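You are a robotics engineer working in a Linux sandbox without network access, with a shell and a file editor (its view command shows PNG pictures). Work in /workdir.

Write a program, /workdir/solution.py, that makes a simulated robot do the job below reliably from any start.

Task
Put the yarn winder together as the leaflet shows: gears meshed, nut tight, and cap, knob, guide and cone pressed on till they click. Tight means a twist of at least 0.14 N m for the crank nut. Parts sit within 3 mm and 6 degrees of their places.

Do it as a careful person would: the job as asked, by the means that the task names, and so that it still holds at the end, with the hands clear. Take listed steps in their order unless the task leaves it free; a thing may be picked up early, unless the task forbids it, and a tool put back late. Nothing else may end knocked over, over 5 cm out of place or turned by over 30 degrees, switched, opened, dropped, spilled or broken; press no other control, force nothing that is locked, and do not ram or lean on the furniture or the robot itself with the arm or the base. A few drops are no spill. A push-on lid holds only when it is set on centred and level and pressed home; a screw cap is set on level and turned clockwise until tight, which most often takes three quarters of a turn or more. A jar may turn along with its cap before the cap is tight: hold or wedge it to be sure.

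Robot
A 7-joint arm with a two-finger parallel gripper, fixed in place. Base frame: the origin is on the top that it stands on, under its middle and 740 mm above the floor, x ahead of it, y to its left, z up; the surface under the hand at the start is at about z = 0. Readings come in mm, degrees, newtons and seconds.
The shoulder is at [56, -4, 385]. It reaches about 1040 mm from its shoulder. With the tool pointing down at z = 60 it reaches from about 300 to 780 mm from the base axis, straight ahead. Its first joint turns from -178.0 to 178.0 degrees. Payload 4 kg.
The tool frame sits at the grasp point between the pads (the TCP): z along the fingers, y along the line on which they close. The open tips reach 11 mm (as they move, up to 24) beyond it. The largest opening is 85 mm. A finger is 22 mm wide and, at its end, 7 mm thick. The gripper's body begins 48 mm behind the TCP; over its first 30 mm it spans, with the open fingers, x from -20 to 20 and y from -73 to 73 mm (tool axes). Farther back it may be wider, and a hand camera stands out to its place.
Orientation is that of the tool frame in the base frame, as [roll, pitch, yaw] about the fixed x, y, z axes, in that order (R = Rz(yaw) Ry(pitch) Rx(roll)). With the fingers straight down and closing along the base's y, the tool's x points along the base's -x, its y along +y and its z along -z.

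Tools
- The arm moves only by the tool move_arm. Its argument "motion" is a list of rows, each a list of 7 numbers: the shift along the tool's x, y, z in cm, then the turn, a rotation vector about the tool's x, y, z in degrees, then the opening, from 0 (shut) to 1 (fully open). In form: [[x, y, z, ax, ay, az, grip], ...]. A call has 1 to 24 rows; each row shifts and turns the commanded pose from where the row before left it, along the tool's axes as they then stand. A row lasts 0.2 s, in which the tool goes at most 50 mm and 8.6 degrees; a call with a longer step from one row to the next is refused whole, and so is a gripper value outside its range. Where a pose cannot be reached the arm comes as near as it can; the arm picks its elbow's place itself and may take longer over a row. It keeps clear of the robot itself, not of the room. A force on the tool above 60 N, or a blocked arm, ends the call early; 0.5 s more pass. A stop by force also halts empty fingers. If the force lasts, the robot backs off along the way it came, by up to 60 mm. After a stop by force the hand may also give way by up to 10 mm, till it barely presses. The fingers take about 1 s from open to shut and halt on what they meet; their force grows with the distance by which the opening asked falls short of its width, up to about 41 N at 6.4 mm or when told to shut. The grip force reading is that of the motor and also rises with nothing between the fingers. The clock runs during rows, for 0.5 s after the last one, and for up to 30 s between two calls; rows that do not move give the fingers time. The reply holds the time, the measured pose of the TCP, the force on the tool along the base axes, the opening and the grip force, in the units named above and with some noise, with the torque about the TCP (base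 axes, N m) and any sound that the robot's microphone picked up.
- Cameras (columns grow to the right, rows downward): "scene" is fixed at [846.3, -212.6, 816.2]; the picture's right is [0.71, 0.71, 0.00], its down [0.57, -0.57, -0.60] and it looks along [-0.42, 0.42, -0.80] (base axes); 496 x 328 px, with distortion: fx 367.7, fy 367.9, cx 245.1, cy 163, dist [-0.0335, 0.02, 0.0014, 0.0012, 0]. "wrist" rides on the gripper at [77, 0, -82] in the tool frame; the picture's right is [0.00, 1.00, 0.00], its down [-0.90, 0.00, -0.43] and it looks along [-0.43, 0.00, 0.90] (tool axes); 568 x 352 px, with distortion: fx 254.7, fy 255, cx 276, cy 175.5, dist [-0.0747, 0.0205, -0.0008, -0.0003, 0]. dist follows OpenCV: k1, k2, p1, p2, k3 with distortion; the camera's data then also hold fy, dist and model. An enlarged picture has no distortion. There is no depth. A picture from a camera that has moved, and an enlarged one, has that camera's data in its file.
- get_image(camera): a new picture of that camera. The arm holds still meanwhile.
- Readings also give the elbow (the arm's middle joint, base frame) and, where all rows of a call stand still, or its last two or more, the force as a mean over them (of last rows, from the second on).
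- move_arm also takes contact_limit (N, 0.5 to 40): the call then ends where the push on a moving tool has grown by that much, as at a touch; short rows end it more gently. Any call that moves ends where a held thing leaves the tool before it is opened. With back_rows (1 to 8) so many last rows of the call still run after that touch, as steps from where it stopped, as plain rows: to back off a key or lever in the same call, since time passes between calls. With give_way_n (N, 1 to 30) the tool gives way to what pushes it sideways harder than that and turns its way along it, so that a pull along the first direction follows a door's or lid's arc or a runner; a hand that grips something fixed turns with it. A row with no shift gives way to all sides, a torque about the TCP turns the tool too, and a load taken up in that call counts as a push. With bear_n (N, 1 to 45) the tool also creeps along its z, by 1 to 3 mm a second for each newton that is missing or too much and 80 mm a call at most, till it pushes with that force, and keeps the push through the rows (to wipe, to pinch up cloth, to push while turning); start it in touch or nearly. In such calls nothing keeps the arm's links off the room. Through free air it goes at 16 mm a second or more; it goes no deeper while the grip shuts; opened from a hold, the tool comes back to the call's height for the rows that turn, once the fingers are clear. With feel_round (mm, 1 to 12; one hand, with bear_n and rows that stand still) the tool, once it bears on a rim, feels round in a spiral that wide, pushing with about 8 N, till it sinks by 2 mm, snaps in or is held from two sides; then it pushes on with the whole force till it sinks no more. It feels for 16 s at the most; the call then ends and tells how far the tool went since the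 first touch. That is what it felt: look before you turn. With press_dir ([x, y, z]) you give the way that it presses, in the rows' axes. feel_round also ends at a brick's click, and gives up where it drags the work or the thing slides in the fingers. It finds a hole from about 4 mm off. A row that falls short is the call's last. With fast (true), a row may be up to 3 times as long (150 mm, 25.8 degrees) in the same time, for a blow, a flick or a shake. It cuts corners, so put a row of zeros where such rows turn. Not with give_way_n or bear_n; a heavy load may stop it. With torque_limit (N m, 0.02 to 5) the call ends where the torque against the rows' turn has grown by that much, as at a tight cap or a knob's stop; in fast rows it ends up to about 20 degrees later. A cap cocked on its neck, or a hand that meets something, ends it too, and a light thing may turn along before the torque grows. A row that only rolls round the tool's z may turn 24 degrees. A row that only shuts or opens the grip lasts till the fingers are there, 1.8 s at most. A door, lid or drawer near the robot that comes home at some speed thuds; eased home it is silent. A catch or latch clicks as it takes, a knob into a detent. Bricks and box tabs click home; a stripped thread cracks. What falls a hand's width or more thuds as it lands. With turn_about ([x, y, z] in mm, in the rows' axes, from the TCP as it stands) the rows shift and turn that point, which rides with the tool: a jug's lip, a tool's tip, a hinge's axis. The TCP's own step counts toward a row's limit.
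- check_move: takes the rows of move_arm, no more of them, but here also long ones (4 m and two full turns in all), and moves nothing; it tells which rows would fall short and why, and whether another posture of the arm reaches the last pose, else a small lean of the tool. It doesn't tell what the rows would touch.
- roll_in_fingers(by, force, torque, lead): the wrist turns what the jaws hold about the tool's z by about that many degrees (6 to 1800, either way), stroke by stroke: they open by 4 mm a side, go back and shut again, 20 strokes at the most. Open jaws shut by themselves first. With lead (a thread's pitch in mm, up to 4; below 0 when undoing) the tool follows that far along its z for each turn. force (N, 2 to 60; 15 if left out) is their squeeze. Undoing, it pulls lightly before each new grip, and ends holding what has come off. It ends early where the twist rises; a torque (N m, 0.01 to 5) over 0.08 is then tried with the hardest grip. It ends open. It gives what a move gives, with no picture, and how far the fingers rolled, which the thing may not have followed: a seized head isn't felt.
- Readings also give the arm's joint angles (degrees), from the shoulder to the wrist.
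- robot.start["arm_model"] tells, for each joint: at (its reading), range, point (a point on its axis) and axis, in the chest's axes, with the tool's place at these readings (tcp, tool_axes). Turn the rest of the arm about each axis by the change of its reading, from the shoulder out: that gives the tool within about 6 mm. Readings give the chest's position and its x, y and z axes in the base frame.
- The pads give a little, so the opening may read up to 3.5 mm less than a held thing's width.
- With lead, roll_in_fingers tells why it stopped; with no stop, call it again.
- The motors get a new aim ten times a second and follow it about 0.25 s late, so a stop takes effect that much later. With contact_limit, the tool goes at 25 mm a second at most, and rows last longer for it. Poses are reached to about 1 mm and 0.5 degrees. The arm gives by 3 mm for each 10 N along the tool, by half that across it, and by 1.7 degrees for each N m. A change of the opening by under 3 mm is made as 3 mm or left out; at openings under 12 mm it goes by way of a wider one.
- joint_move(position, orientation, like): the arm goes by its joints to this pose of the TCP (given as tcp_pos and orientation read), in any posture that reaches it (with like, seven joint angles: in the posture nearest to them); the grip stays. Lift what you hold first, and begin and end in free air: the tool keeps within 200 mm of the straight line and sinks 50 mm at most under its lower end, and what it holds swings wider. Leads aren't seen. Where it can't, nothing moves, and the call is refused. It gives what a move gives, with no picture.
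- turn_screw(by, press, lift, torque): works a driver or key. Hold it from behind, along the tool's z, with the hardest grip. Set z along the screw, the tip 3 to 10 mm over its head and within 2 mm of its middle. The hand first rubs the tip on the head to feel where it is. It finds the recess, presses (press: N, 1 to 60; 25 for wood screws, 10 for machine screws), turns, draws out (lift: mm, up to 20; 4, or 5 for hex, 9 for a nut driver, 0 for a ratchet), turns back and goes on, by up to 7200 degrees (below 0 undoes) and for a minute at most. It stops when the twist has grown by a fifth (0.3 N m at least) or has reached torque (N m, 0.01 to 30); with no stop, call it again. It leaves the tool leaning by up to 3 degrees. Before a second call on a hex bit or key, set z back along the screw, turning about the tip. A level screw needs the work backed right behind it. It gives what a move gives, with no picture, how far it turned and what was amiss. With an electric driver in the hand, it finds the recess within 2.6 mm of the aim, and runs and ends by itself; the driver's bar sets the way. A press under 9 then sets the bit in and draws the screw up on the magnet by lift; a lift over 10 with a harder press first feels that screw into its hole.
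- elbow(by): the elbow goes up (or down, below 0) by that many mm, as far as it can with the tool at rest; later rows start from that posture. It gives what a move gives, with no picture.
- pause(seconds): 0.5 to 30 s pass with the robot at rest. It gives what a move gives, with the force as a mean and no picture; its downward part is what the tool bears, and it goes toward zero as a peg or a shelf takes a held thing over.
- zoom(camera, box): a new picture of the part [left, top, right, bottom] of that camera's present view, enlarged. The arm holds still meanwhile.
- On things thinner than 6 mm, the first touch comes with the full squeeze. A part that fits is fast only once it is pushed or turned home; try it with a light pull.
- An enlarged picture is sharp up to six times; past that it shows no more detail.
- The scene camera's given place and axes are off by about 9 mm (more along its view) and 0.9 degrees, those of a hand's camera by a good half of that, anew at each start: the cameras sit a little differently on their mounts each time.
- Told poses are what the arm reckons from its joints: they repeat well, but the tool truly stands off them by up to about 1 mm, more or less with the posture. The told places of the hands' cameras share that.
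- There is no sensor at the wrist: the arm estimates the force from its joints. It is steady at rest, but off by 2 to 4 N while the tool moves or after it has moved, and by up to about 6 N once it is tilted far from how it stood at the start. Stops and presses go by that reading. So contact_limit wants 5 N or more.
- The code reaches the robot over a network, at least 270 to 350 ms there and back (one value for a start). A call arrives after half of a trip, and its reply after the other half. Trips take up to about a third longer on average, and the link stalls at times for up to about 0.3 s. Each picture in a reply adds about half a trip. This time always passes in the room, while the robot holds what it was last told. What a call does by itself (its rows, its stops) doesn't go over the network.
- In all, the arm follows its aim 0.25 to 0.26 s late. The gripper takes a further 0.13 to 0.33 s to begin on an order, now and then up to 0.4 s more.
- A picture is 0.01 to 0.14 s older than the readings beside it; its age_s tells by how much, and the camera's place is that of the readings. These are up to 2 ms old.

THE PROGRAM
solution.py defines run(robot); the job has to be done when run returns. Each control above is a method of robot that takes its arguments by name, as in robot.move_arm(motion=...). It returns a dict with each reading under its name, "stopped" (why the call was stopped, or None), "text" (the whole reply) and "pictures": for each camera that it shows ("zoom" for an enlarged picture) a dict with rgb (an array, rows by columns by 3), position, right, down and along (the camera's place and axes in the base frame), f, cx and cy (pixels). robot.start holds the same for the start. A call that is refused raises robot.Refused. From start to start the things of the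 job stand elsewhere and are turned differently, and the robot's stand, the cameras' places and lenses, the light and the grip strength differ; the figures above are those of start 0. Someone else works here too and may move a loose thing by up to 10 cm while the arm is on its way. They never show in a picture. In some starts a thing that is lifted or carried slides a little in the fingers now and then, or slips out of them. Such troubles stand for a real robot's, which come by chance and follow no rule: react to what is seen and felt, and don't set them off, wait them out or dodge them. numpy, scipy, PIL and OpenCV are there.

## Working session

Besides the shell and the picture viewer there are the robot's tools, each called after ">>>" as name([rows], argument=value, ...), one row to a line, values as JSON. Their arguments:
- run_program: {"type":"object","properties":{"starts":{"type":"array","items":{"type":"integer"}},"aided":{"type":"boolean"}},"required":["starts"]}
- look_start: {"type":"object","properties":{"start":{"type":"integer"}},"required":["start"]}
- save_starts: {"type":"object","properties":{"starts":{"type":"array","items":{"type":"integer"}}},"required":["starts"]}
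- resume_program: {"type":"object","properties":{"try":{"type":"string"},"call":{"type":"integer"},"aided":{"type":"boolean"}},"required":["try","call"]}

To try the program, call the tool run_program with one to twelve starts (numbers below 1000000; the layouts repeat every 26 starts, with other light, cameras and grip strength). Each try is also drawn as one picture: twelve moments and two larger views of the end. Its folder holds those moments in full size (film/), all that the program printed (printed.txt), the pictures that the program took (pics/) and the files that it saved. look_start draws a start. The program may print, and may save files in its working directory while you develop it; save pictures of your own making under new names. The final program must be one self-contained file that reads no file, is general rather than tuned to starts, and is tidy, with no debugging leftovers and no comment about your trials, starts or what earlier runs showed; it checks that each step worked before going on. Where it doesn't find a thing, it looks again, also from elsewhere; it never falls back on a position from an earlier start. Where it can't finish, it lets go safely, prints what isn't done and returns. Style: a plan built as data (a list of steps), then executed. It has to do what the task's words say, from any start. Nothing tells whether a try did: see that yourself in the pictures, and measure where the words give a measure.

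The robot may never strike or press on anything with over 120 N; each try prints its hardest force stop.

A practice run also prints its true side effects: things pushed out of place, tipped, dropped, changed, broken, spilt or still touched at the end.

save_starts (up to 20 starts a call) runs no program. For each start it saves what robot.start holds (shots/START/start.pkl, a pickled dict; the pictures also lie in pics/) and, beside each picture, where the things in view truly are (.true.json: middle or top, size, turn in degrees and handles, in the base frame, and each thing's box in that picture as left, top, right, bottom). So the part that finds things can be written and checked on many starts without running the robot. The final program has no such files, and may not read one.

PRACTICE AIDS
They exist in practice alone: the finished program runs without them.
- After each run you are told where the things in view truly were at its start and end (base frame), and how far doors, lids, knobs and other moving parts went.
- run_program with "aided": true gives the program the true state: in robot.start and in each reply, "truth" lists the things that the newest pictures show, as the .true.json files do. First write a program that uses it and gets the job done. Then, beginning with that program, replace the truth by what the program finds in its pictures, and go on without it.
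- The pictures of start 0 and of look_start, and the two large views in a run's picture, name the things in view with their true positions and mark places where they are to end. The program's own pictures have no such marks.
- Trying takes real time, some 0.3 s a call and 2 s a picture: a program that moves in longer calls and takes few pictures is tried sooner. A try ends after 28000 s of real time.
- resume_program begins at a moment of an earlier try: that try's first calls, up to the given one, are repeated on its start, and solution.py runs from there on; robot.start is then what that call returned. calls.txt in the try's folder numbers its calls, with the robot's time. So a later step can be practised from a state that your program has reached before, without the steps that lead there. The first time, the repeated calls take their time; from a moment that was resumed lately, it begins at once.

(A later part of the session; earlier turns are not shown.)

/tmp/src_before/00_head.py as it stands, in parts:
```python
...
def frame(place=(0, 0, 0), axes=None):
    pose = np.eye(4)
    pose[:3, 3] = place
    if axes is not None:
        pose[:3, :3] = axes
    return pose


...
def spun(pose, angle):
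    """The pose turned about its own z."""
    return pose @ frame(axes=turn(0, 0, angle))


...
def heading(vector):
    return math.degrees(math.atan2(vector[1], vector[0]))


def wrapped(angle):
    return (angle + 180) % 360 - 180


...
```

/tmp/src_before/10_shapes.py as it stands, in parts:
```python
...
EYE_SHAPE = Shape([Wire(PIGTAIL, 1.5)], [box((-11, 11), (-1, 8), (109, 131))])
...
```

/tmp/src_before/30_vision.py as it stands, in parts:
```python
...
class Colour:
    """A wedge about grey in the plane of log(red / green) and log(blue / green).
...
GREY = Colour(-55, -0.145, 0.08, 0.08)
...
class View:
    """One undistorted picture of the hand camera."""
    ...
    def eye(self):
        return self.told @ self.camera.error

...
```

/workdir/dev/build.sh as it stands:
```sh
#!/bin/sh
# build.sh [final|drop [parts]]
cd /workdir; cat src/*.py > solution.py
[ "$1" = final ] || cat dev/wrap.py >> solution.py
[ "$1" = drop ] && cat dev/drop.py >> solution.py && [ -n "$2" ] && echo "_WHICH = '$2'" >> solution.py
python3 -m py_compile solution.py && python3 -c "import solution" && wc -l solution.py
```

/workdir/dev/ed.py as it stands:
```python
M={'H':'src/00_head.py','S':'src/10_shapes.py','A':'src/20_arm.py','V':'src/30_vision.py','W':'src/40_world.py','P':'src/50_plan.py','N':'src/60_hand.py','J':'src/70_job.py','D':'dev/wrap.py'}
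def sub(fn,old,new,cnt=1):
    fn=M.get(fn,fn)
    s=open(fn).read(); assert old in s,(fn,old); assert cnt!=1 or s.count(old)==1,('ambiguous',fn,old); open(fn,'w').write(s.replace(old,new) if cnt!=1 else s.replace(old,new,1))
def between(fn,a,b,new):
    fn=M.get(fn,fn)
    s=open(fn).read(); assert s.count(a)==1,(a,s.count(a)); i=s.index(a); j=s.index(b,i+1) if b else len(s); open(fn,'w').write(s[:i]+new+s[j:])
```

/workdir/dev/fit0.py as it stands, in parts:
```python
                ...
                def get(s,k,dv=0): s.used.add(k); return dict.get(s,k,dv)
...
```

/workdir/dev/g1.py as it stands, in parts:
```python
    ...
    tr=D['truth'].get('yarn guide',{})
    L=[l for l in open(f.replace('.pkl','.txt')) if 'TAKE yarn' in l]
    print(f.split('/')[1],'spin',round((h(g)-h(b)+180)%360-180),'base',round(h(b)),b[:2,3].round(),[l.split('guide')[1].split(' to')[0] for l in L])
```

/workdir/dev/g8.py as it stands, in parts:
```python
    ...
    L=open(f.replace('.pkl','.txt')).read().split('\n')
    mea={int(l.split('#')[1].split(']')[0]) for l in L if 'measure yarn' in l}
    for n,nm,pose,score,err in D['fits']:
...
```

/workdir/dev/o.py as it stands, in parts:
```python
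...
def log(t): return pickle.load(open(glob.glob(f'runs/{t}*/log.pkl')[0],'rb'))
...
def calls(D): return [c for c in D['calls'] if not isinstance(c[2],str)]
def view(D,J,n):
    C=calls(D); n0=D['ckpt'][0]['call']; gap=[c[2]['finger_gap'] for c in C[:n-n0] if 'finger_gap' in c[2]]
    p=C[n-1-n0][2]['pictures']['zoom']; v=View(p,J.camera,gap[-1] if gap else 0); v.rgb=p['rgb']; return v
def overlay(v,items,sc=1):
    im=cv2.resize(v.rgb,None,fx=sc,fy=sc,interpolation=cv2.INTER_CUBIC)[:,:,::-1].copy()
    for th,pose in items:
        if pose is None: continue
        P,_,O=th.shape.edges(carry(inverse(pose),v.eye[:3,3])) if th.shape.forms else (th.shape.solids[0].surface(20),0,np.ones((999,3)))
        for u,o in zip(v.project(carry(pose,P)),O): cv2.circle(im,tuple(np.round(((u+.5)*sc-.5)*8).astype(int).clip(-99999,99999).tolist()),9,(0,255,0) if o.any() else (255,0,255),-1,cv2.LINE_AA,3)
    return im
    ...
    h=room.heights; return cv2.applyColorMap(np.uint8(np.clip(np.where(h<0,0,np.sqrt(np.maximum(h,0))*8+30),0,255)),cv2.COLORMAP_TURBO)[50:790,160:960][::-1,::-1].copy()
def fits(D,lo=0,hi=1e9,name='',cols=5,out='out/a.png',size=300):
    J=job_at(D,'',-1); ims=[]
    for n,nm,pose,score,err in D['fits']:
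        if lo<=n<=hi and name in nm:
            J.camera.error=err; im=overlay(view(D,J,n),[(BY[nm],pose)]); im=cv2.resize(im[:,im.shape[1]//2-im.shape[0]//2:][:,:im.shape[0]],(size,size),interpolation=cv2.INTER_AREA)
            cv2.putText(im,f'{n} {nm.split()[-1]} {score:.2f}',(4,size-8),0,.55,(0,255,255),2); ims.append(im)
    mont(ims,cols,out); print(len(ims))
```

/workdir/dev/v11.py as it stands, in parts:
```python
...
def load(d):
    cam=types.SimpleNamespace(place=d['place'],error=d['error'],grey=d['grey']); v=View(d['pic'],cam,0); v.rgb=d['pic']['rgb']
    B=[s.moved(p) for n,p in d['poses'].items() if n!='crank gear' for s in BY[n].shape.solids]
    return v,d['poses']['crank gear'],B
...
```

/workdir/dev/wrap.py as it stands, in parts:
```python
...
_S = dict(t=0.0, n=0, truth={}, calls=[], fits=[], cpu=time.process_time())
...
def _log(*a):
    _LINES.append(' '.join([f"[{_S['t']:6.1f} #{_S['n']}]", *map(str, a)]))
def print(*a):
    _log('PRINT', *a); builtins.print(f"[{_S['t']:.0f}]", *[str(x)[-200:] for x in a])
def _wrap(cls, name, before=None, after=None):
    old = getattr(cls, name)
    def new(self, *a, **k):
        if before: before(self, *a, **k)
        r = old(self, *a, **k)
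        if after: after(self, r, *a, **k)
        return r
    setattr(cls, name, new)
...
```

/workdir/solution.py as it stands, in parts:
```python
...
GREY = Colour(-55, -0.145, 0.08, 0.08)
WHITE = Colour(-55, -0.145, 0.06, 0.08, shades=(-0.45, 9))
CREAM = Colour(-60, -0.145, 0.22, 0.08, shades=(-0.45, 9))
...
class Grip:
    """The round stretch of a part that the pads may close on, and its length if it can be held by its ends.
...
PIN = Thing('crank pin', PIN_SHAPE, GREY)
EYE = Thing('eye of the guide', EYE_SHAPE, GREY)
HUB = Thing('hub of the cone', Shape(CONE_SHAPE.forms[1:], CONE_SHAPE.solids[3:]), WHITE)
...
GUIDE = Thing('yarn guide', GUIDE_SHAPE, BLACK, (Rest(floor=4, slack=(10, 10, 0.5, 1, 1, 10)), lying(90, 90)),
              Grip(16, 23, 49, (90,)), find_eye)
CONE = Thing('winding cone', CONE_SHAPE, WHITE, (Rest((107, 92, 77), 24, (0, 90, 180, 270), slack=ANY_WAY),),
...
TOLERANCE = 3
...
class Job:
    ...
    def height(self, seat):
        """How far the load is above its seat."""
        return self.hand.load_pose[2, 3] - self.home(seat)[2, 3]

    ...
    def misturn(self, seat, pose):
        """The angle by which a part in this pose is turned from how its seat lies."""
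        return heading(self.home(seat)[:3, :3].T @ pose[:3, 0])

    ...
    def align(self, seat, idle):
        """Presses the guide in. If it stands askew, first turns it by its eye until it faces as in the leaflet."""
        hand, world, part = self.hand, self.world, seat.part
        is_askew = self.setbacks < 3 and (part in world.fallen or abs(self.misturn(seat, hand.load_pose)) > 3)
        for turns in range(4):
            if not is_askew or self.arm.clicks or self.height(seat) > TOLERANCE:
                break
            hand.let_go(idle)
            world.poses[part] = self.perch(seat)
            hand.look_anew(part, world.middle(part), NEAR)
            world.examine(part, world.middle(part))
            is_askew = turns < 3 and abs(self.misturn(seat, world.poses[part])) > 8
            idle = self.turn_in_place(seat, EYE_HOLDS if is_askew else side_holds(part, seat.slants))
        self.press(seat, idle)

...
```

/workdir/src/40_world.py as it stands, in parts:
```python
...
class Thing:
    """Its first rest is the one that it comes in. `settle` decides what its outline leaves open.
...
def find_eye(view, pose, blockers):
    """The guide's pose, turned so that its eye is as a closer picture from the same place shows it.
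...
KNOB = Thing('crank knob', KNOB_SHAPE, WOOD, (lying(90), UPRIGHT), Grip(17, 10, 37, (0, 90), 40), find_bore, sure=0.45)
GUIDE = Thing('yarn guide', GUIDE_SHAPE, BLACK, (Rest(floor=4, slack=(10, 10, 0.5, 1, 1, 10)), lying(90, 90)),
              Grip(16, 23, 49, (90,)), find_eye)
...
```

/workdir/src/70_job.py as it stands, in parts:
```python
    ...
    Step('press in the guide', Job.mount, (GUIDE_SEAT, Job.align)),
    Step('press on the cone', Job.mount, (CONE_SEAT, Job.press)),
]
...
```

```bash
cd /workdir && cat > dev/g12.py <<'E'
import sys; sys.path.insert(0,'dev')
from o import *
R=[]
for f in sorted(glob.glob('runs/03[0135]_*/log.pkl')+glob.glob('runs/02[4-9]_*/log.pkl')+glob.glob('runs/038_*/log.pkl')):
    D=pickle.load(open(f,'rb')); C=calls(D); txt=open(f.replace('.pkl','.txt')).read()
    if txt.count('TAKE yarn')!=1 or 'press on the cone' not in txt or 'ckpt' not in D or not D['ckpt']: continue
    n0=D['ckpt'][0]['call']
    n=[int(l.split('#')[1].split(']')[0]) for l in txt.split('\n') if 'measure yarn' in l][0]
    pose=[x for x in D['fits'] if x[0]==n and x[1]=='yarn guide'][0][2]
    T=[(i+n0,t) for i,c in enumerate(C) for t in c[2].get('truth') or [] if t['name']=='yarn guide']
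    t0=[t for i,t in T if i<n][-1]; t1=T[-1][1]
    if abs(t1['centre'][2]-82)>2: continue
    ck=D['ckpt'][-1]; believed=heading(ck['poses']['yarn guide'][:3,0]); base=heading(ck['poses']['base'][:3,0])
    e1=wrapped(heading(pose[:3,0])-t0['yaw']); e2=wrapped(believed-t1['yaw'])
    R.append((e2-e1)); print(f.split('/')[1],f'measure {e1:5.1f} end belief {e2:5.1f} handling {e2-e1:5.1f} believed misturn {wrapped(believed-base):5.1f}','slip' if 'slipped' in txt else '')
print(len(R),np.std(R))
E
OMP_NUM_THREADS=1 timeout 280 python3 dev/g12.py | awk '{ if ($8>1.5 || $8<-1.5 || NF<4) print }'
cat > dev/g13.py <<'E'
import sys; sys.path.insert(0,'dev')
from o import *
from types import SimpleNamespace as NS
E=[e for e in pickle.load(open('out/eyes.pkl','rb')) if not e['run'].startswith('035') and (e['run'][-3:],e['n']) not in (('231',45),('004',322),('206',39))]
VAR={'grey':GREY,'wide':Colour(-55,-.2,.2,.12),'wider':Colour(-55,-.24,.3,.15),'any':Colour(-55,-9,9,9),'gloss':Colour(-55,-.17,.2,.12,gloss=.3)}
def one(e):
    global EYE
    cam=NS(place=e['place'],error=e['err'],grey=e['grey']); v=View(e['pic'],cam,e['gap']); cam.close=lambda a,b: v; out=[]
    for c in VAR.values():
        EYE=Thing('e',EYE_SHAPE,c); out.append(wrapped(heading(find_eye(v,spun(e['pose'],5),[])[:3,0])-e['true']))
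    return [abs(wrapped(heading(v.eye[:3,3]-e['pose'][:3,3])-e['true'])),*out]
from multiprocessing import Pool
with Pool(2) as P: X=np.array(P.map(one,E))
edge=abs(X[:,0]-90)>60; print(list(VAR))
for nm,m in (('edge',edge),('face',~edge)): print(nm,m.sum(),'rms',np.sqrt((X[m,1:]**2).mean(0)),'max',abs(X[m,1:]).max(0))
E
OMP_NUM_THREADS=1 timeout 280 python3 dev/g13.py
```

```text
024_start80 measure  -9.8 end belief -11.4 handling  -1.6 believed misturn  -0.1 
031_start137 measure   1.8 end belief  -2.4 handling  -4.2 believed misturn 119.8 slip
031_start138 measure   1.6 end belief  10.0 handling   8.4 believed misturn  -0.0 
031_start160 measure   2.3 end belief   6.7 handling   4.4 believed misturn  -0.1 slip
033_start172 measure   2.9 end belief   5.6 handling   2.7 believed misturn   0.2 
033_start173 measure  -0.1 end belief  -2.3 handling  -2.2 believed misturn  -0.0 
033_start178 measure   1.3 end belief   6.5 handling   5.2 believed misturn  -0.1 
50 1.7640856791404684
['grey', 'wide', 'wider', 'any', 'gloss']
edge 15 rms [1.41 1.41 1.41 1.41 1.41] max [3.46 3.46 3.46 3.46 3.46]
face 32 rms [0.95 0.95 0.95 0.95 0.95] max [2.66 2.66 2.66 2.66 2.66]
```

```bash
cd /workdir && sed -i 's/^from o import \*/from o import *\nimport o/; s/    global EYE//; s/        EYE=Thing/        o.EYE=Thing/' dev/g13.py && OMP_NUM_THREADS=1 timeout 400 python3 dev/g13.py; cat > /tmp/v.py <<'E'
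import sys; sys.path.insert(0,'dev')
from o import *
E=pickle.load(open('out/eyes.pkl','rb'))
S=[e for e in E if e['run'][:3] in ('037','041') and abs(e['pose'][2,3]-4)>5]
ims=[]
for e in S:
    im=cv2.resize(e['pic']['rgb'][:,108:460,::-1],(220,220),interpolation=cv2.INTER_AREA); cv2.putText(im,f"{e['run'][-4:]} {e['n']}",(4,212),0,.5,(0,255,255),1); ims.append(im)
mont(ims,6,'out/a.png'); print(len(ims))
E
python3 /tmp/v.py
```

```text
['grey', 'wide', 'wider', 'any', 'gloss']
edge 15 rms [1.41 1.15 0.61 1.08 1.18] max [3.46 2.69 1.55 3.12 3.61]
face 32 rms [0.95 0.77 0.78 2.44 0.81] max [2.66 2.16 1.76 9.36 2.2 ]
22
```

View /workdir/out/a.png

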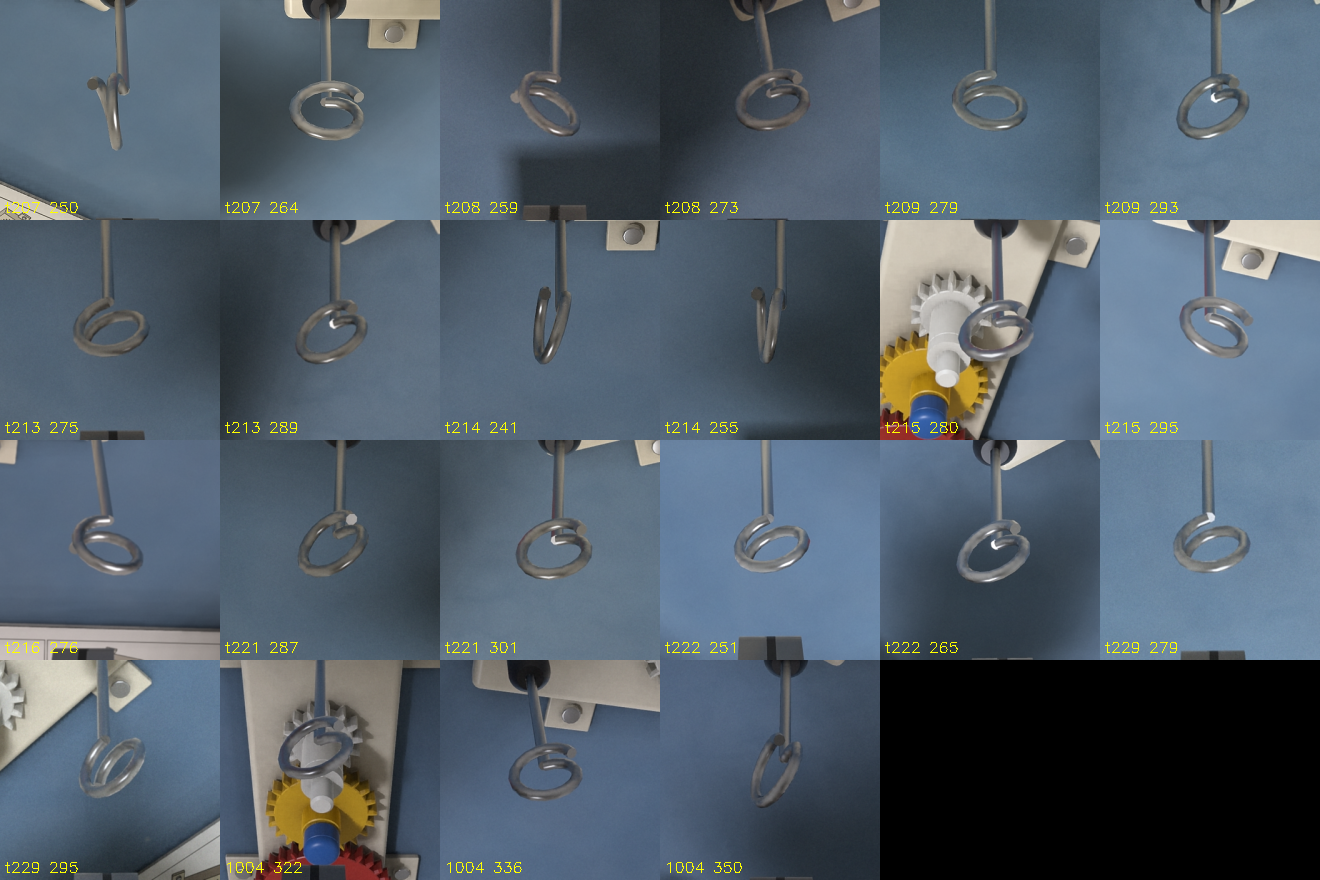

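```bash
cd /workdir && cat > dev/g14.py <<'E'
import sys; sys.path.insert(0,'dev')
from o import *
import o
from types import SimpleNamespace as NS
VAR={'grey':GREY,'-.22':Colour(-55,-.22,.3,.15),'-.24':Colour(-55,-.24,.3,.15)}
def one(e):
    cam=NS(place=e['place'],error=e['err'],grey=e['grey']); v=View(e['pic'],cam,e['gap']); cam.close=lambda a,b: v; out=[]
    for c in VAR.values():
        o.EYE=Thing('e',EYE_SHAPE,c); out.append(wrapped(heading(find_eye(v,spun(e['pose'],2),[])[:3,0])-e['true']))
    return out
from multiprocessing import Pool
for fn in ('out/eyes.pkl','out/eyes2.pkl'):
    E=[e for e in pickle.load(open(fn,'rb')) if not e['run'].startswith('035')]
    with Pool(2) as P: X=np.array(P.map(one,E))
    g=abs(X).max(1)<10; print(fn,list(VAR),g.sum(),'rms',np.sqrt((X[g]**2).mean(0)),'max',abs(X[g]).max(0)); print([(e['run'],e['n'],x.round()) for e,x,k in zip(E,X,g) if not k])
E
OMP_NUM_THREADS=1 timeout 560 python3 dev/g14.py
```

```text
out/eyes.pkl ['grey', '-.22', '-.24'] 48 rms [1.1  0.84 0.8 ] max [3.75 2.08 1.93]
[('041_start1004', 322, array([-35., -25., -26.]))]
out/eyes2.pkl ['grey', '-.22', '-.24'] 30 rms [2.22 1.63 1.49] max [4.55 3.42 3.26]
[('1003', 68, array([132., 169., 164.])), ('1007', 66, array([16., 22., 11.])), ('1013', 99, array([-1., 13., 13.])), ('1027', 67, array([-169., -171., -170.]))]
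```

```bash
cd /workdir && cat > /tmp/v.py <<'E'
import sys; sys.path.insert(0,'dev')
from o import *
import o
from types import SimpleNamespace as NS
E=[e for e in pickle.load(open('out/eyes2.pkl','rb')) if e['run'] in ('1013','1003','1007','1027')]
ims=[]
for e in E:
    cam=NS(place=e['place'],error=e['err'],grey=e['grey']); v=View(e['pic'],cam,e['gap']); v.rgb=e['pic']['rgb']
    ims.append(overlay(v,[(EYE,frame(e['pose'][:3,3],e['pose'][:3,:3]))])); cv2.putText(ims[-1],e['run'],(4,340),0,.7,(0,255,255),2)
mont(ims,2,'out/a.png')
E
python3 /tmp/v.py
```

```text
(no output)
```

View /workdir/out/a.png

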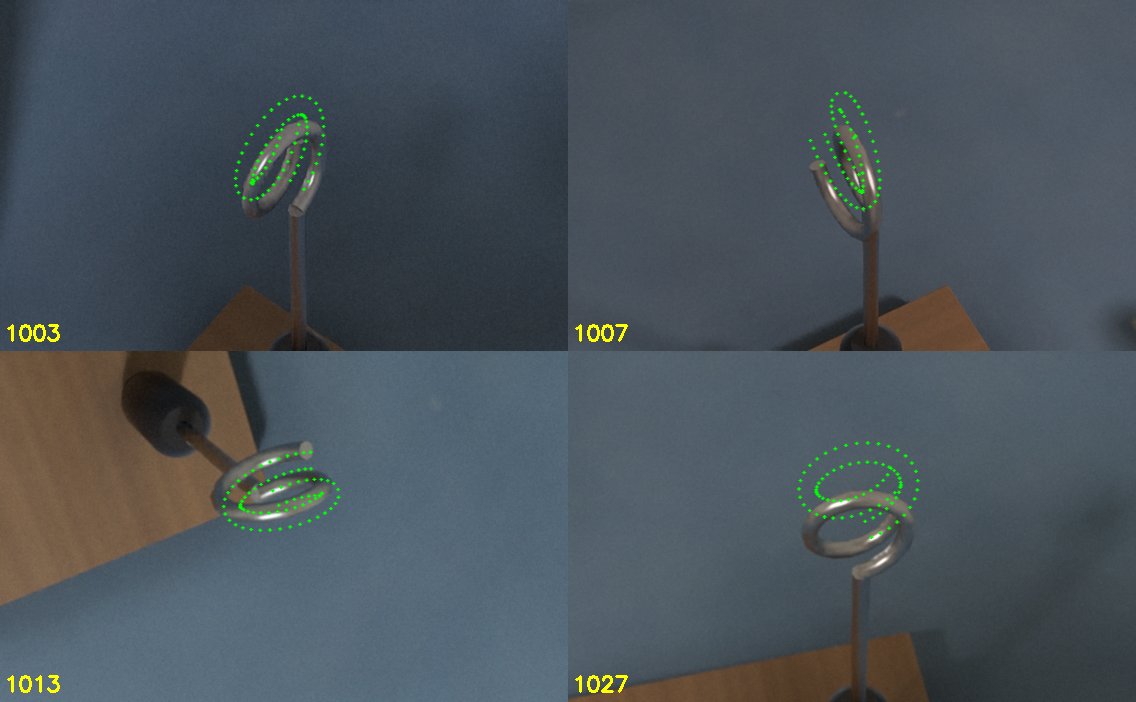

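```bash
cd /workdir && python3 - <<'E'
import sys; sys.path.insert(0,'dev')
from ed import *
sub('V',"WHITE = Colour(","SHINY = Colour(-55, -0.235, 0.3, 0.15)\nWHITE = Colour(")
sub('W',"EYE_SHAPE, GREY)","EYE_SHAPE, SHINY)")
sub('W',"Grip(16, 23, 49, (90,)), find_eye)","Grip(16, 23, 49, (90,)), find_eye, face=(0, -1, 0))")
sub('J','''        """Presses the guide in. If it stands askew, first turns it by its eye until it faces as in the leaflet."""
        hand, world, part = self.hand, self.world, seat.part
        is_askew = self.setbacks < 3 and (part in world.fallen or abs(self.misturn(seat, hand.load_pose)) > 3)
        for turns in range(4):
            if not is_askew or self.arm.clicks or self.height(seat) > TOLERANCE:
                break
''','''        """Lets go of the guide to see how it faces, turns it as in the leaflet, and presses it in.

        Large turns are made from above, by its eye.
        """
        hand, world, part = self.hand, self.world, seat.part
        is_askew = self.setbacks < 3
        for turns in range(4):
            if not is_askew or self.arm.clicks or self.height(seat) > TOLERANCE:
                break
''')
E
dev/build.sh && cat >> solution.py <<'E'
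_eye = find_eye
def _eye2(view, pose, blockers):
    r = _eye(view, pose, blockers); _log('EYE', round(heading(r[:3, 0]), 1), _S['truth'].get('yarn guide', {}).get('yaw'), 'az', round(wrapped(heading(view.eye[:3, 3] - r[:3, 3]) - heading(r[:3, 0])))); return r
object.__setattr__(GUIDE, 'settle', _eye2)
_wrap(Job, 'align', before=lambda s, seat, idle: _log('ALIGN misturn', round(s.misturn(seat, s.hand.load_pose), 1), 'height', round(s.height(seat), 1), 'clicks', s.arm.clicks))
E
python3 -c "import solution"
```

```text
2154 solution.py
```

>>> run_program(starts=[240,241,243,244,247,248,251,255,256,257,258,259], aided=true)

```text
start 240: the program ran to its end; ended at 779 s after 298 calls; force stops 0; side effects: none; picture: runs/044_start240/film.png
truly, at the start (base frame, mm): small gear middle [428.0, 166.0, 27.0], turned -86.0 degrees; idler gear middle [246.0, 201.0, 12.0], turned 87.0 degrees; crank gear middle [394.0, 64.0, 13.0], turned 96.0 degrees; crank nut middle [650.0, 155.0, 8.0], turned -24.0 degrees; axle cap middle [716.0, 162.0, 8.0], turned -21.0 degrees; crank knob middle [507.0, 84.0, 9.0], turned -130.0 degrees; yarn guide middle [765.0, 263.0, 69.0], turned -17.0 degrees; winding cone middle [875.0, 145.0, 33.0], turned 175.0 degrees; peg block middle [717.0, 278.0, 17.0], turned -17.0 degrees
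truly, at the end (base frame, mm): small gear middle [430.0, 245.0, 45.0], turned -70.0 degrees; idler gear middle [475.0, 245.0, 30.0], turned 88.0 degrees; crank gear middle [543.0, 245.0, 31.0], turned -44.0 degrees; crank nut middle [543.0, 245.0, 50.0], turned -24.0 degrees; axle cap middle [475.0, 245.0, 51.0], turned -3.0 degrees; crank knob middle [563.0, 225.0, 48.0], turned 69.0 degrees; yarn guide middle [355.0, 245.0, 82.0], turned 0.0 degrees; winding cone middle [431.0, 249.0, 114.0], turned -95.0 degrees; leaflet middle [525.0, 476.0, 133.0], turned 6.0 degrees; peg block middle [717.0, 278.0, 17.0], turned -17.0 degrees
[551] press on the knob: the crank knob is not where it was seen
END 778

start 241: the program ran to its end; ended at 933 s after 348 calls; force stops 0; side effects: none; picture: runs/044_start241/film.png
truly, at the start (base frame, mm): small gear middle [550.0, -21.0, 27.0], turned -9.0 degrees; idler gear middle [806.0, 168.0, 12.0], turned -15.0 degrees; crank gear middle [560.0, 200.0, 13.0], turned 122.0 degrees; crank nut middle [391.0, 143.0, 8.0], turned -28.0 degrees; axle cap middle [354.0, 73.0, 8.0], turned 117.0 degrees; crank knob middle [484.0, -105.0, 9.0], turned 96.0 degrees; yarn guide middle [223.0, -236.0, 69.0], turned -174.0 degrees; winding cone middle [342.0, -194.0, 43.0], turned 100.0 degrees; leaflet middle [628.0, -156.0, 133.0], turned -136.0 degrees; peg block middle [273.0, -230.0, 17.0], turned -174.0 degrees
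truly, at the end (base frame, mm): small gear middle [470.0, 53.0, 45.0], turned 11.0 degrees; idler gear middle [438.0, 21.0, 30.0], turned -75.0 degrees; crank gear middle [390.0, -27.0, 31.0], turned 180.0 degrees; crank nut middle [390.0, -27.0, 50.0], turned -43.0 degrees; axle cap middle [438.0, 21.0, 51.0], turned 119.0 degrees; crank knob middle [362.0, -27.0, 48.0], turned 11.0 degrees; yarn guide middle [524.0, 106.0, 82.0], turned -136.0 degrees; winding cone middle [467.0, 50.0, 114.0], turned 43.0 degrees; leaflet middle [628.0, -156.0, 133.0], turned -136.0 degrees; peg block middle [273.0, -230.0, 17.0], turned -174.0 degrees
END 932

start 243: the program ran to its end; ended at 840 s after 319 calls; force stops 0; side effects: none; picture: runs/044_start243/film.png
truly, at the start (base frame, mm): small gear middle [485.0, 392.0, 27.0], turned 96.0 degrees; idler gear middle [266.0, 420.0, 12.0], turned -121.0 degrees; crank gear middle [387.0, 46.0, 13.0], turned -154.0 degrees; crank nut middle [568.0, 431.0, 8.0], turned 87.0 degrees; axle cap middle [725.0, 269.0, 8.0], turned -106.0 degrees; crank knob middle [689.0, 390.0, 9.0], turned -38.0 degrees; yarn guide middle [887.0, 358.0, 69.0], turned -3.0 degrees; winding cone middle [662.0, 202.0, 38.0], turned -55.0 degrees; leaflet middle [570.0, 574.0, 133.0], turned 0.0 degrees; flower painting middle [65.0, 405.0, 60.0], turned 0.0 degrees; ledge peg middle [119.0, 285.0, 25.0], turned 0.0 degrees; slotted block middle [65.0, 405.0, 10.0], turned 0.0 degrees; peg stand middle [95.0, 285.0, 13.0], turned 0.0 degrees
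truly, at the end (base frame, mm): small gear middle [530.0, 295.0, 45.0], turned 102.0 degrees; idler gear middle [575.0, 295.0, 30.0], turned 170.0 degrees; crank gear middle [643.0, 295.0, 31.0], turned -30.0 degrees; crank nut middle [643.0, 295.0, 50.0], turned 88.0 degrees; axle cap middle [575.0, 295.0, 51.0], turned -91.0 degrees; crank knob middle [667.0, 281.0, 48.0], turned -94.0 degrees; yarn guide middle [455.0, 295.0, 82.0], turned -1.0 degrees; winding cone middle [531.0, 299.0, 114.0], turned -103.0 degrees; leaflet middle [570.0, 574.0, 133.0], turned 0.0 degrees; peg block middle [837.0, 360.0, 17.0], turned -3.0 degrees
END 840

start 244: the program ran to its end; ended at 852 s after 311 calls; force stops 0; side effects: none; picture: runs/044_start244/film.png
truly, at the start (base frame, mm): small gear middle [341.0, 127.0, 27.0], turned 86.0 degrees; idler gear middle [211.0, 330.0, 12.0], turned 127.0 degrees; crank gear middle [431.0, 142.0, 13.0], turned 20.0 degrees; crank nut middle [615.0, 128.0, 8.0], turned -161.0 degrees; axle cap middle [402.0, 412.0, 8.0], turned -130.0 degrees; crank knob middle [732.0, 111.0, 9.0], turned -58.0 degrees; yarn guide middle [716.0, 374.0, 69.0], turned -6.0 degrees; winding cone middle [609.0, 199.0, 38.0], turned 97.0 degrees; leaflet middle [413.0, 570.0, 133.0], turned 0.0 degrees; ledge peg middle [-31.0, 285.0, 25.0], turned 0.0 degrees; flower painting middle [-85.0, 405.0, 60.0], turned 0.0 degrees; peg stand middle [-55.0, 285.0, 13.0], turned 0.0 degrees; ledge peg middle [-79.0, 285.0, 25.0], turned 0.0 degrees
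truly, at the end (base frame, mm): small gear middle [380.0, 295.0, 45.0], turned 77.0 degrees; idler gear middle [425.0, 295.0, 30.0], turned 158.0 degrees; crank gear middle [493.0, 295.0, 31.0], turned -56.0 degrees; crank nut middle [493.0, 295.0, 50.0], turned -146.0 degrees; axle cap middle [426.0, 295.0, 51.0], turned -132.0 degrees; crank knob middle [509.0, 272.0, 48.0], turned -102.0 degrees; yarn guide middle [305.0, 295.0, 82.0], turned -1.0 degrees; winding cone middle [379.0, 299.0, 114.0], turned -73.0 degrees; leaflet middle [413.0, 570.0, 133.0], turned 0.0 degrees; peg block middle [667.0, 379.0, 17.0], turned -6.0 degrees
END 852

start 247: the program ran to its end; ended at 877 s after 339 calls; force stops 0; side effects: none; picture: runs/044_start247/film.png
truly, at the start (base frame, mm): small gear middle [349.0, -122.0, 27.0], turned 26.0 degrees; idler gear middle [300.0, -29.0, 12.0], turned -2.0 degrees; crank gear middle [415.0, 56.0, 13.0], turned 169.0 degrees; crank nut middle [651.0, -392.0, 8.0], turned 176.0 degrees; axle cap middle [619.0, -311.0, 8.0], turned 65.0 degrees; crank knob middle [691.0, -160.0, 9.0], turned -114.0 degrees; yarn guide middle [810.0, -348.0, 69.0], turned -47.0 degrees; winding cone middle [473.0, -124.0, 37.0], turned -165.0 degrees
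truly, at the end (base frame, mm): small gear middle [513.0, -95.0, 45.0], turned 31.0 degrees; idler gear middle [545.0, -128.0, 30.0], turned 92.0 degrees; crank gear middle [593.0, -175.0, 31.0], turned -86.0 degrees; crank nut middle [593.0, -176.0, 50.0], turned -153.0 degrees; axle cap middle [545.0, -128.0, 51.0], turned 108.0 degrees; crank knob middle [594.0, -203.0, 48.0], turned -103.0 degrees; yarn guide middle [460.0, -42.0, 82.0], turned -44.0 degrees; winding cone middle [516.0, -98.0, 114.0], turned 135.0 degrees; leaflet middle [738.0, 73.0, 133.0], turned -45.0 degrees; peg block middle [776.0, -313.0, 17.0], turned -47.0 degrees
END 877

start 248: the program ran to its end; ended at 873 s after 323 calls; force stops 0; side effects: none; picture: runs/044_start248/film.png
truly, at the start (base frame, mm): small gear middle [182.0, 364.0, 27.0], turned 27.0 degrees; idler gear middle [457.0, 174.0, 12.0], turned -73.0 degrees; crank gear middle [185.0, 223.0, 13.0], turned -151.0 degrees; crank nut middle [716.0, 142.0, 8.0], turned 123.0 degrees; axle cap middle [284.0, 171.0, 8.0], turned 102.0 degrees; crank knob middle [546.0, 197.0, 9.0], turned 25.0 degrees; yarn guide middle [788.0, 319.0, 69.0], turned 6.0 degrees; winding cone middle [548.0, 318.0, 28.0], turned -179.0 degrees; leaflet middle [345.0, 552.0, 133.0], turned 1.0 degrees
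truly, at the end (base frame, mm): small gear middle [380.0, 295.0, 45.0], turned -16.0 degrees; idler gear middle [426.0, 295.0, 30.0], turned -48.0 degrees; crank gear middle [493.0, 295.0, 31.0], turned -38.0 degrees; crank nut middle [493.0, 295.0, 50.0], turned -177.0 degrees; axle cap middle [426.0, 295.0, 51.0], turned 73.0 degrees; crank knob middle [515.0, 278.0, 48.0], turned -55.0 degrees; yarn guide middle [305.0, 295.0, 82.0], turned -1.0 degrees; winding cone middle [377.0, 292.0, 114.0], turned 41.0 degrees; leaflet middle [345.0, 552.0, 133.0], turned 1.0 degrees; peg block middle [739.0, 313.0, 17.0], turned 6.0 degrees
END 873

start 251: the program ran to its end; ended at 846 s after 313 calls; force stops 0; side effects: none; picture: runs/044_start251/film.png
truly, at the start (base frame, mm): small gear middle [557.0, 43.0, 27.0], turned 92.0 degrees; idler gear middle [277.0, -85.0, 12.0], turned 78.0 degrees; crank gear middle [413.0, -164.0, 13.0], turned 33.0 degrees; crank nut middle [625.0, -82.0, 8.0], turned -32.0 degrees; axle cap middle [623.0, -305.0, 8.0], turned 102.0 degrees; crank knob middle [601.0, -147.0, 9.0], turned -51.0 degrees; yarn guide middle [766.0, -247.0, 69.0], turned -29.0 degrees; winding cone middle [467.0, -200.0, 39.0], turned 105.0 degrees; leaflet middle [667.0, 144.0, 133.0], turned -45.0 degrees; flower painting middle [191.0, 382.0, 60.0], turned -45.0 degrees
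truly, at the end (base frame, mm): small gear middle [442.0, -25.0, 45.0], turned 75.0 degrees; idler gear middle [474.0, -57.0, 30.0], turned 165.0 degrees; crank gear middle [522.0, -105.0, 31.0], turned -80.0 degrees; crank nut middle [522.0, -105.0, 50.0], turned -32.0 degrees; axle cap middle [474.0, -57.0, 51.0], turned 103.0 degrees; crank knob middle [527.0, -132.0, 48.0], turned 37.0 degrees; yarn guide middle [389.0, 29.0, 82.0], turned -45.0 degrees; winding cone middle [439.0, -28.0, 114.0], turned 48.0 degrees; leaflet middle [667.0, 144.0, 133.0], turned -45.0 degrees; peg block middle [722.0, -223.0, 17.0], turned -29.0 degrees
END 845

start 255: the program ran to its end; ended at 875 s after 330 calls; force stops 0; side effects: none; picture: runs/044_start255/film.png
truly, at the start (base frame, mm): small gear middle [584.0, 177.0, 27.0], turned 17.0 degrees; idler gear middle [607.0, 321.0, 12.0], turned 60.0 degrees; crank gear middle [415.0, 248.0, 13.0], turned 20.0 degrees; crank nut middle [468.0, -103.0, 8.0], turned 118.0 degrees; axle cap middle [500.0, -66.0, 8.0], turned -51.0 degrees; crank knob middle [320.0, 110.0, 9.0], turned -92.0 degrees; yarn guide middle [210.0, -232.0, 69.0], turned -101.0 degrees; winding cone middle [497.0, 119.0, 37.0], turned 40.0 degrees; brass nut middle [690.0, 406.0, 8.0], turned 45.0 degrees; ledge peg middle [754.0, 351.0, 25.0], turned -135.0 degrees
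truly, at the end (base frame, mm): small gear middle [470.0, 53.0, 45.0], turned 1.0 degrees; idler gear middle [438.0, 21.0, 30.0], turned -14.0 degrees; crank gear middle [390.0, -27.0, 31.0], turned 180.0 degrees; crank nut middle [390.0, -27.0, 50.0], turned 133.0 degrees; axle cap middle [438.0, 21.0, 51.0], turned -52.0 degrees; crank knob middle [362.0, -27.0, 48.0], turned 148.0 degrees; yarn guide middle [524.0, 106.0, 82.0], turned -134.0 degrees; winding cone middle [466.0, 51.0, 114.0], turned 20.0 degrees; leaflet middle [629.0, -139.0, 133.0], turned -135.0 degrees; peg block middle [219.0, -184.0, 17.0], turned -101.0 degrees
END 875

start 256: the program ran to its end; ended at 818 s after 304 calls; force stops 0; side effects: none; picture: runs/044_start256/film.png
truly, at the start (base frame, mm): small gear middle [449.0, 222.0, 27.0], turned -70.0 degrees; idler gear middle [164.0, 317.0, 12.0], turned 100.0 degrees; crank gear middle [294.0, 173.0, 13.0], turned -175.0 degrees; crank nut middle [375.0, 176.0, 8.0], turned 81.0 degrees; axle cap middle [667.0, 50.0, 8.0], turned -83.0 degrees; crank knob middle [424.0, 129.0, 9.0], turned -63.0 degrees; yarn guide middle [799.0, 362.0, 69.0], turned 5.0 degrees; winding cone middle [530.0, 345.0, 41.0], turned -133.0 degrees; leaflet middle [496.0, 551.0, 133.0], turned 0.0 degrees; peg block middle [750.0, 358.0, 17.0], turned 5.0 degrees
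truly, at the end (base frame, mm): small gear middle [430.0, 295.0, 45.0], turned -53.0 degrees; idler gear middle [475.0, 295.0, 30.0], turned 41.0 degrees; crank gear middle [543.0, 295.0, 31.0], turned -43.0 degrees; crank nut middle [543.0, 295.0, 50.0], turned 112.0 degrees; axle cap middle [476.0, 295.0, 51.0], turned -82.0 degrees; crank knob middle [564.0, 276.0, 48.0], turned -59.0 degrees; yarn guide middle [355.0, 295.0, 82.0], turned -1.0 degrees; winding cone middle [434.0, 296.0, 114.0], turned -165.0 degrees; leaflet middle [496.0, 551.0, 133.0], turned 0.0 degrees; peg block middle [749.0, 358.0, 17.0], turned 5.0 degrees
END 818

start 257: the program ran to its end; ended at 809 s after 309 calls; force stops 0; side effects: none; picture: runs/044_start257/film.png
truly, at the start (base frame, mm): small gear middle [629.0, -42.0, 27.0], turned 100.0 degrees; idler gear middle [278.0, -170.0, 12.0], turned -77.0 degrees; crank gear middle [314.0, 123.0, 13.0], turned 173.0 degrees; crank nut middle [707.0, -380.0, 8.0], turned 129.0 degrees; axle cap middle [798.0, -116.0, 8.0], turned -23.0 degrees; crank knob middle [696.0, -101.0, 9.0], turned -11.0 degrees; yarn guide middle [721.0, -265.0, 69.0], turned -45.0 degrees; winding cone middle [543.0, -257.0, 39.0], turned 4.0 degrees
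truly, at the end (base frame, mm): small gear middle [442.0, -25.0, 45.0], turned 109.0 degrees; idler gear middle [474.0, -57.0, 30.0], turned -68.0 degrees; crank gear middle [522.0, -105.0, 31.0], turned -89.0 degrees; crank nut middle [522.0, -105.0, 50.0], turned -166.0 degrees; axle cap middle [474.0, -57.0, 51.0], turned 23.0 degrees; crank knob middle [522.0, -133.0, 48.0], turned -126.0 degrees; yarn guide middle [389.0, 29.0, 82.0], turned -45.0 degrees; winding cone middle [441.0, -20.0, 114.0], turned -76.0 degrees; leaflet middle [667.0, 144.0, 133.0], turned -45.0 degrees; peg block middle [686.0, -230.0, 17.0], turned -45.0 degrees
[120] put on the small gear: the small gear is not where it was seen
END 809

start 258: the program ran to its end; ended at 1095 s after 411 calls; force stops 0; side effects: none; picture: runs/044_start258/film.png
truly, at the start (base frame, mm): small gear middle [451.0, -127.0, 27.0], turned 161.0 degrees; idler gear middle [252.0, -106.0, 12.0], turned -122.0 degrees; crank gear middle [146.0, -229.0, 13.0], turned 27.0 degrees; crank nut middle [375.0, -646.0, 8.0], turned -25.0 degrees; axle cap middle [219.0, -349.0, 8.0], turned 170.0 degrees; crank knob middle [317.0, -818.0, 9.0], turned 143.0 degrees; yarn guide middle [221.0, -634.0, 69.0], turned -121.0 degrees; winding cone middle [244.0, -452.0, 34.0], turned 69.0 degrees; leaflet middle [555.0, -503.0, 133.0], turned -85.0 degrees; flower painting middle [405.0, 135.0, 60.0], turned -90.0 degrees
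truly, at the end (base frame, mm): small gear middle [295.0, -330.0, 45.0], turned 147.0 degrees; idler gear middle [295.0, -375.0, 30.0], turned -168.0 degrees; crank gear middle [295.0, -443.0, 31.0], turned -130.0 degrees; crank nut middle [295.0, -443.0, 50.0], turned 6.0 degrees; axle cap middle [295.0, -375.0, 51.0], turned 168.0 degrees; crank knob middle [277.0, -464.0, 48.0], turned -71.0 degrees; yarn guide middle [296.0, -255.0, 82.0], turned -88.0 degrees; winding cone middle [295.0, -334.0, 114.0], turned 80.0 degrees; leaflet middle [555.0, -503.0, 133.0], turned -85.0 degrees; peg block middle [246.0, -591.0, 17.0], turned -121.0 degrees
[374] mesh the crank gear: the crank gear slipped out of the fingers
[747] press on the knob: the crank knob slipped out of the fingers
END 1095

start 259: the program ran to its end; ended at 1066 s after 423 calls; force stops 0; side effects: none; picture: runs/044_start259/film.png
truly, at the start (base frame, mm): small gear middle [407.0, 403.0, 27.0], turned 77.0 degrees; idler gear middle [130.0, 341.0, 12.0], turned 146.0 degrees; crank gear middle [288.0, 177.0, 13.0], turned -78.0 degrees; crank nut middle [471.0, 152.0, 8.0], turned -177.0 degrees; axle cap middle [419.0, 204.0, 8.0], turned -174.0 degrees; crank knob middle [739.0, 499.0, 9.0], turned 158.0 degrees; yarn guide middle [766.0, 273.0, 69.0], turned -21.0 degrees; winding cone middle [693.0, 246.0, 44.0], turned 144.0 degrees; peg block middle [720.0, 291.0, 17.0], turned -21.0 degrees
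truly, at the end (base frame, mm): small gear middle [380.0, 295.0, 45.0], turned 57.0 degrees; idler gear middle [426.0, 295.0, 30.0], turned 71.0 degrees; crank gear middle [493.0, 295.0, 31.0], turned -43.0 degrees; crank nut middle [493.0, 295.0, 50.0], turned -177.0 degrees; axle cap middle [426.0, 295.0, 51.0], turned -167.0 degrees; crank knob middle [514.0, 276.0, 48.0], turned -16.0 degrees; yarn guide middle [305.0, 295.0, 82.0], turned 0.0 degrees; winding cone middle [376.0, 294.0, 114.0], turned 15.0 degrees; leaflet middle [401.0, 556.0, 133.0], turned -2.0 degrees; peg block middle [720.0, 291.0, 17.0], turned -21.0 degrees
[891] press on the cone: the winding cone slipped out of the fingers
[966] press on the cone: the winding cone does not click
END 1066
```

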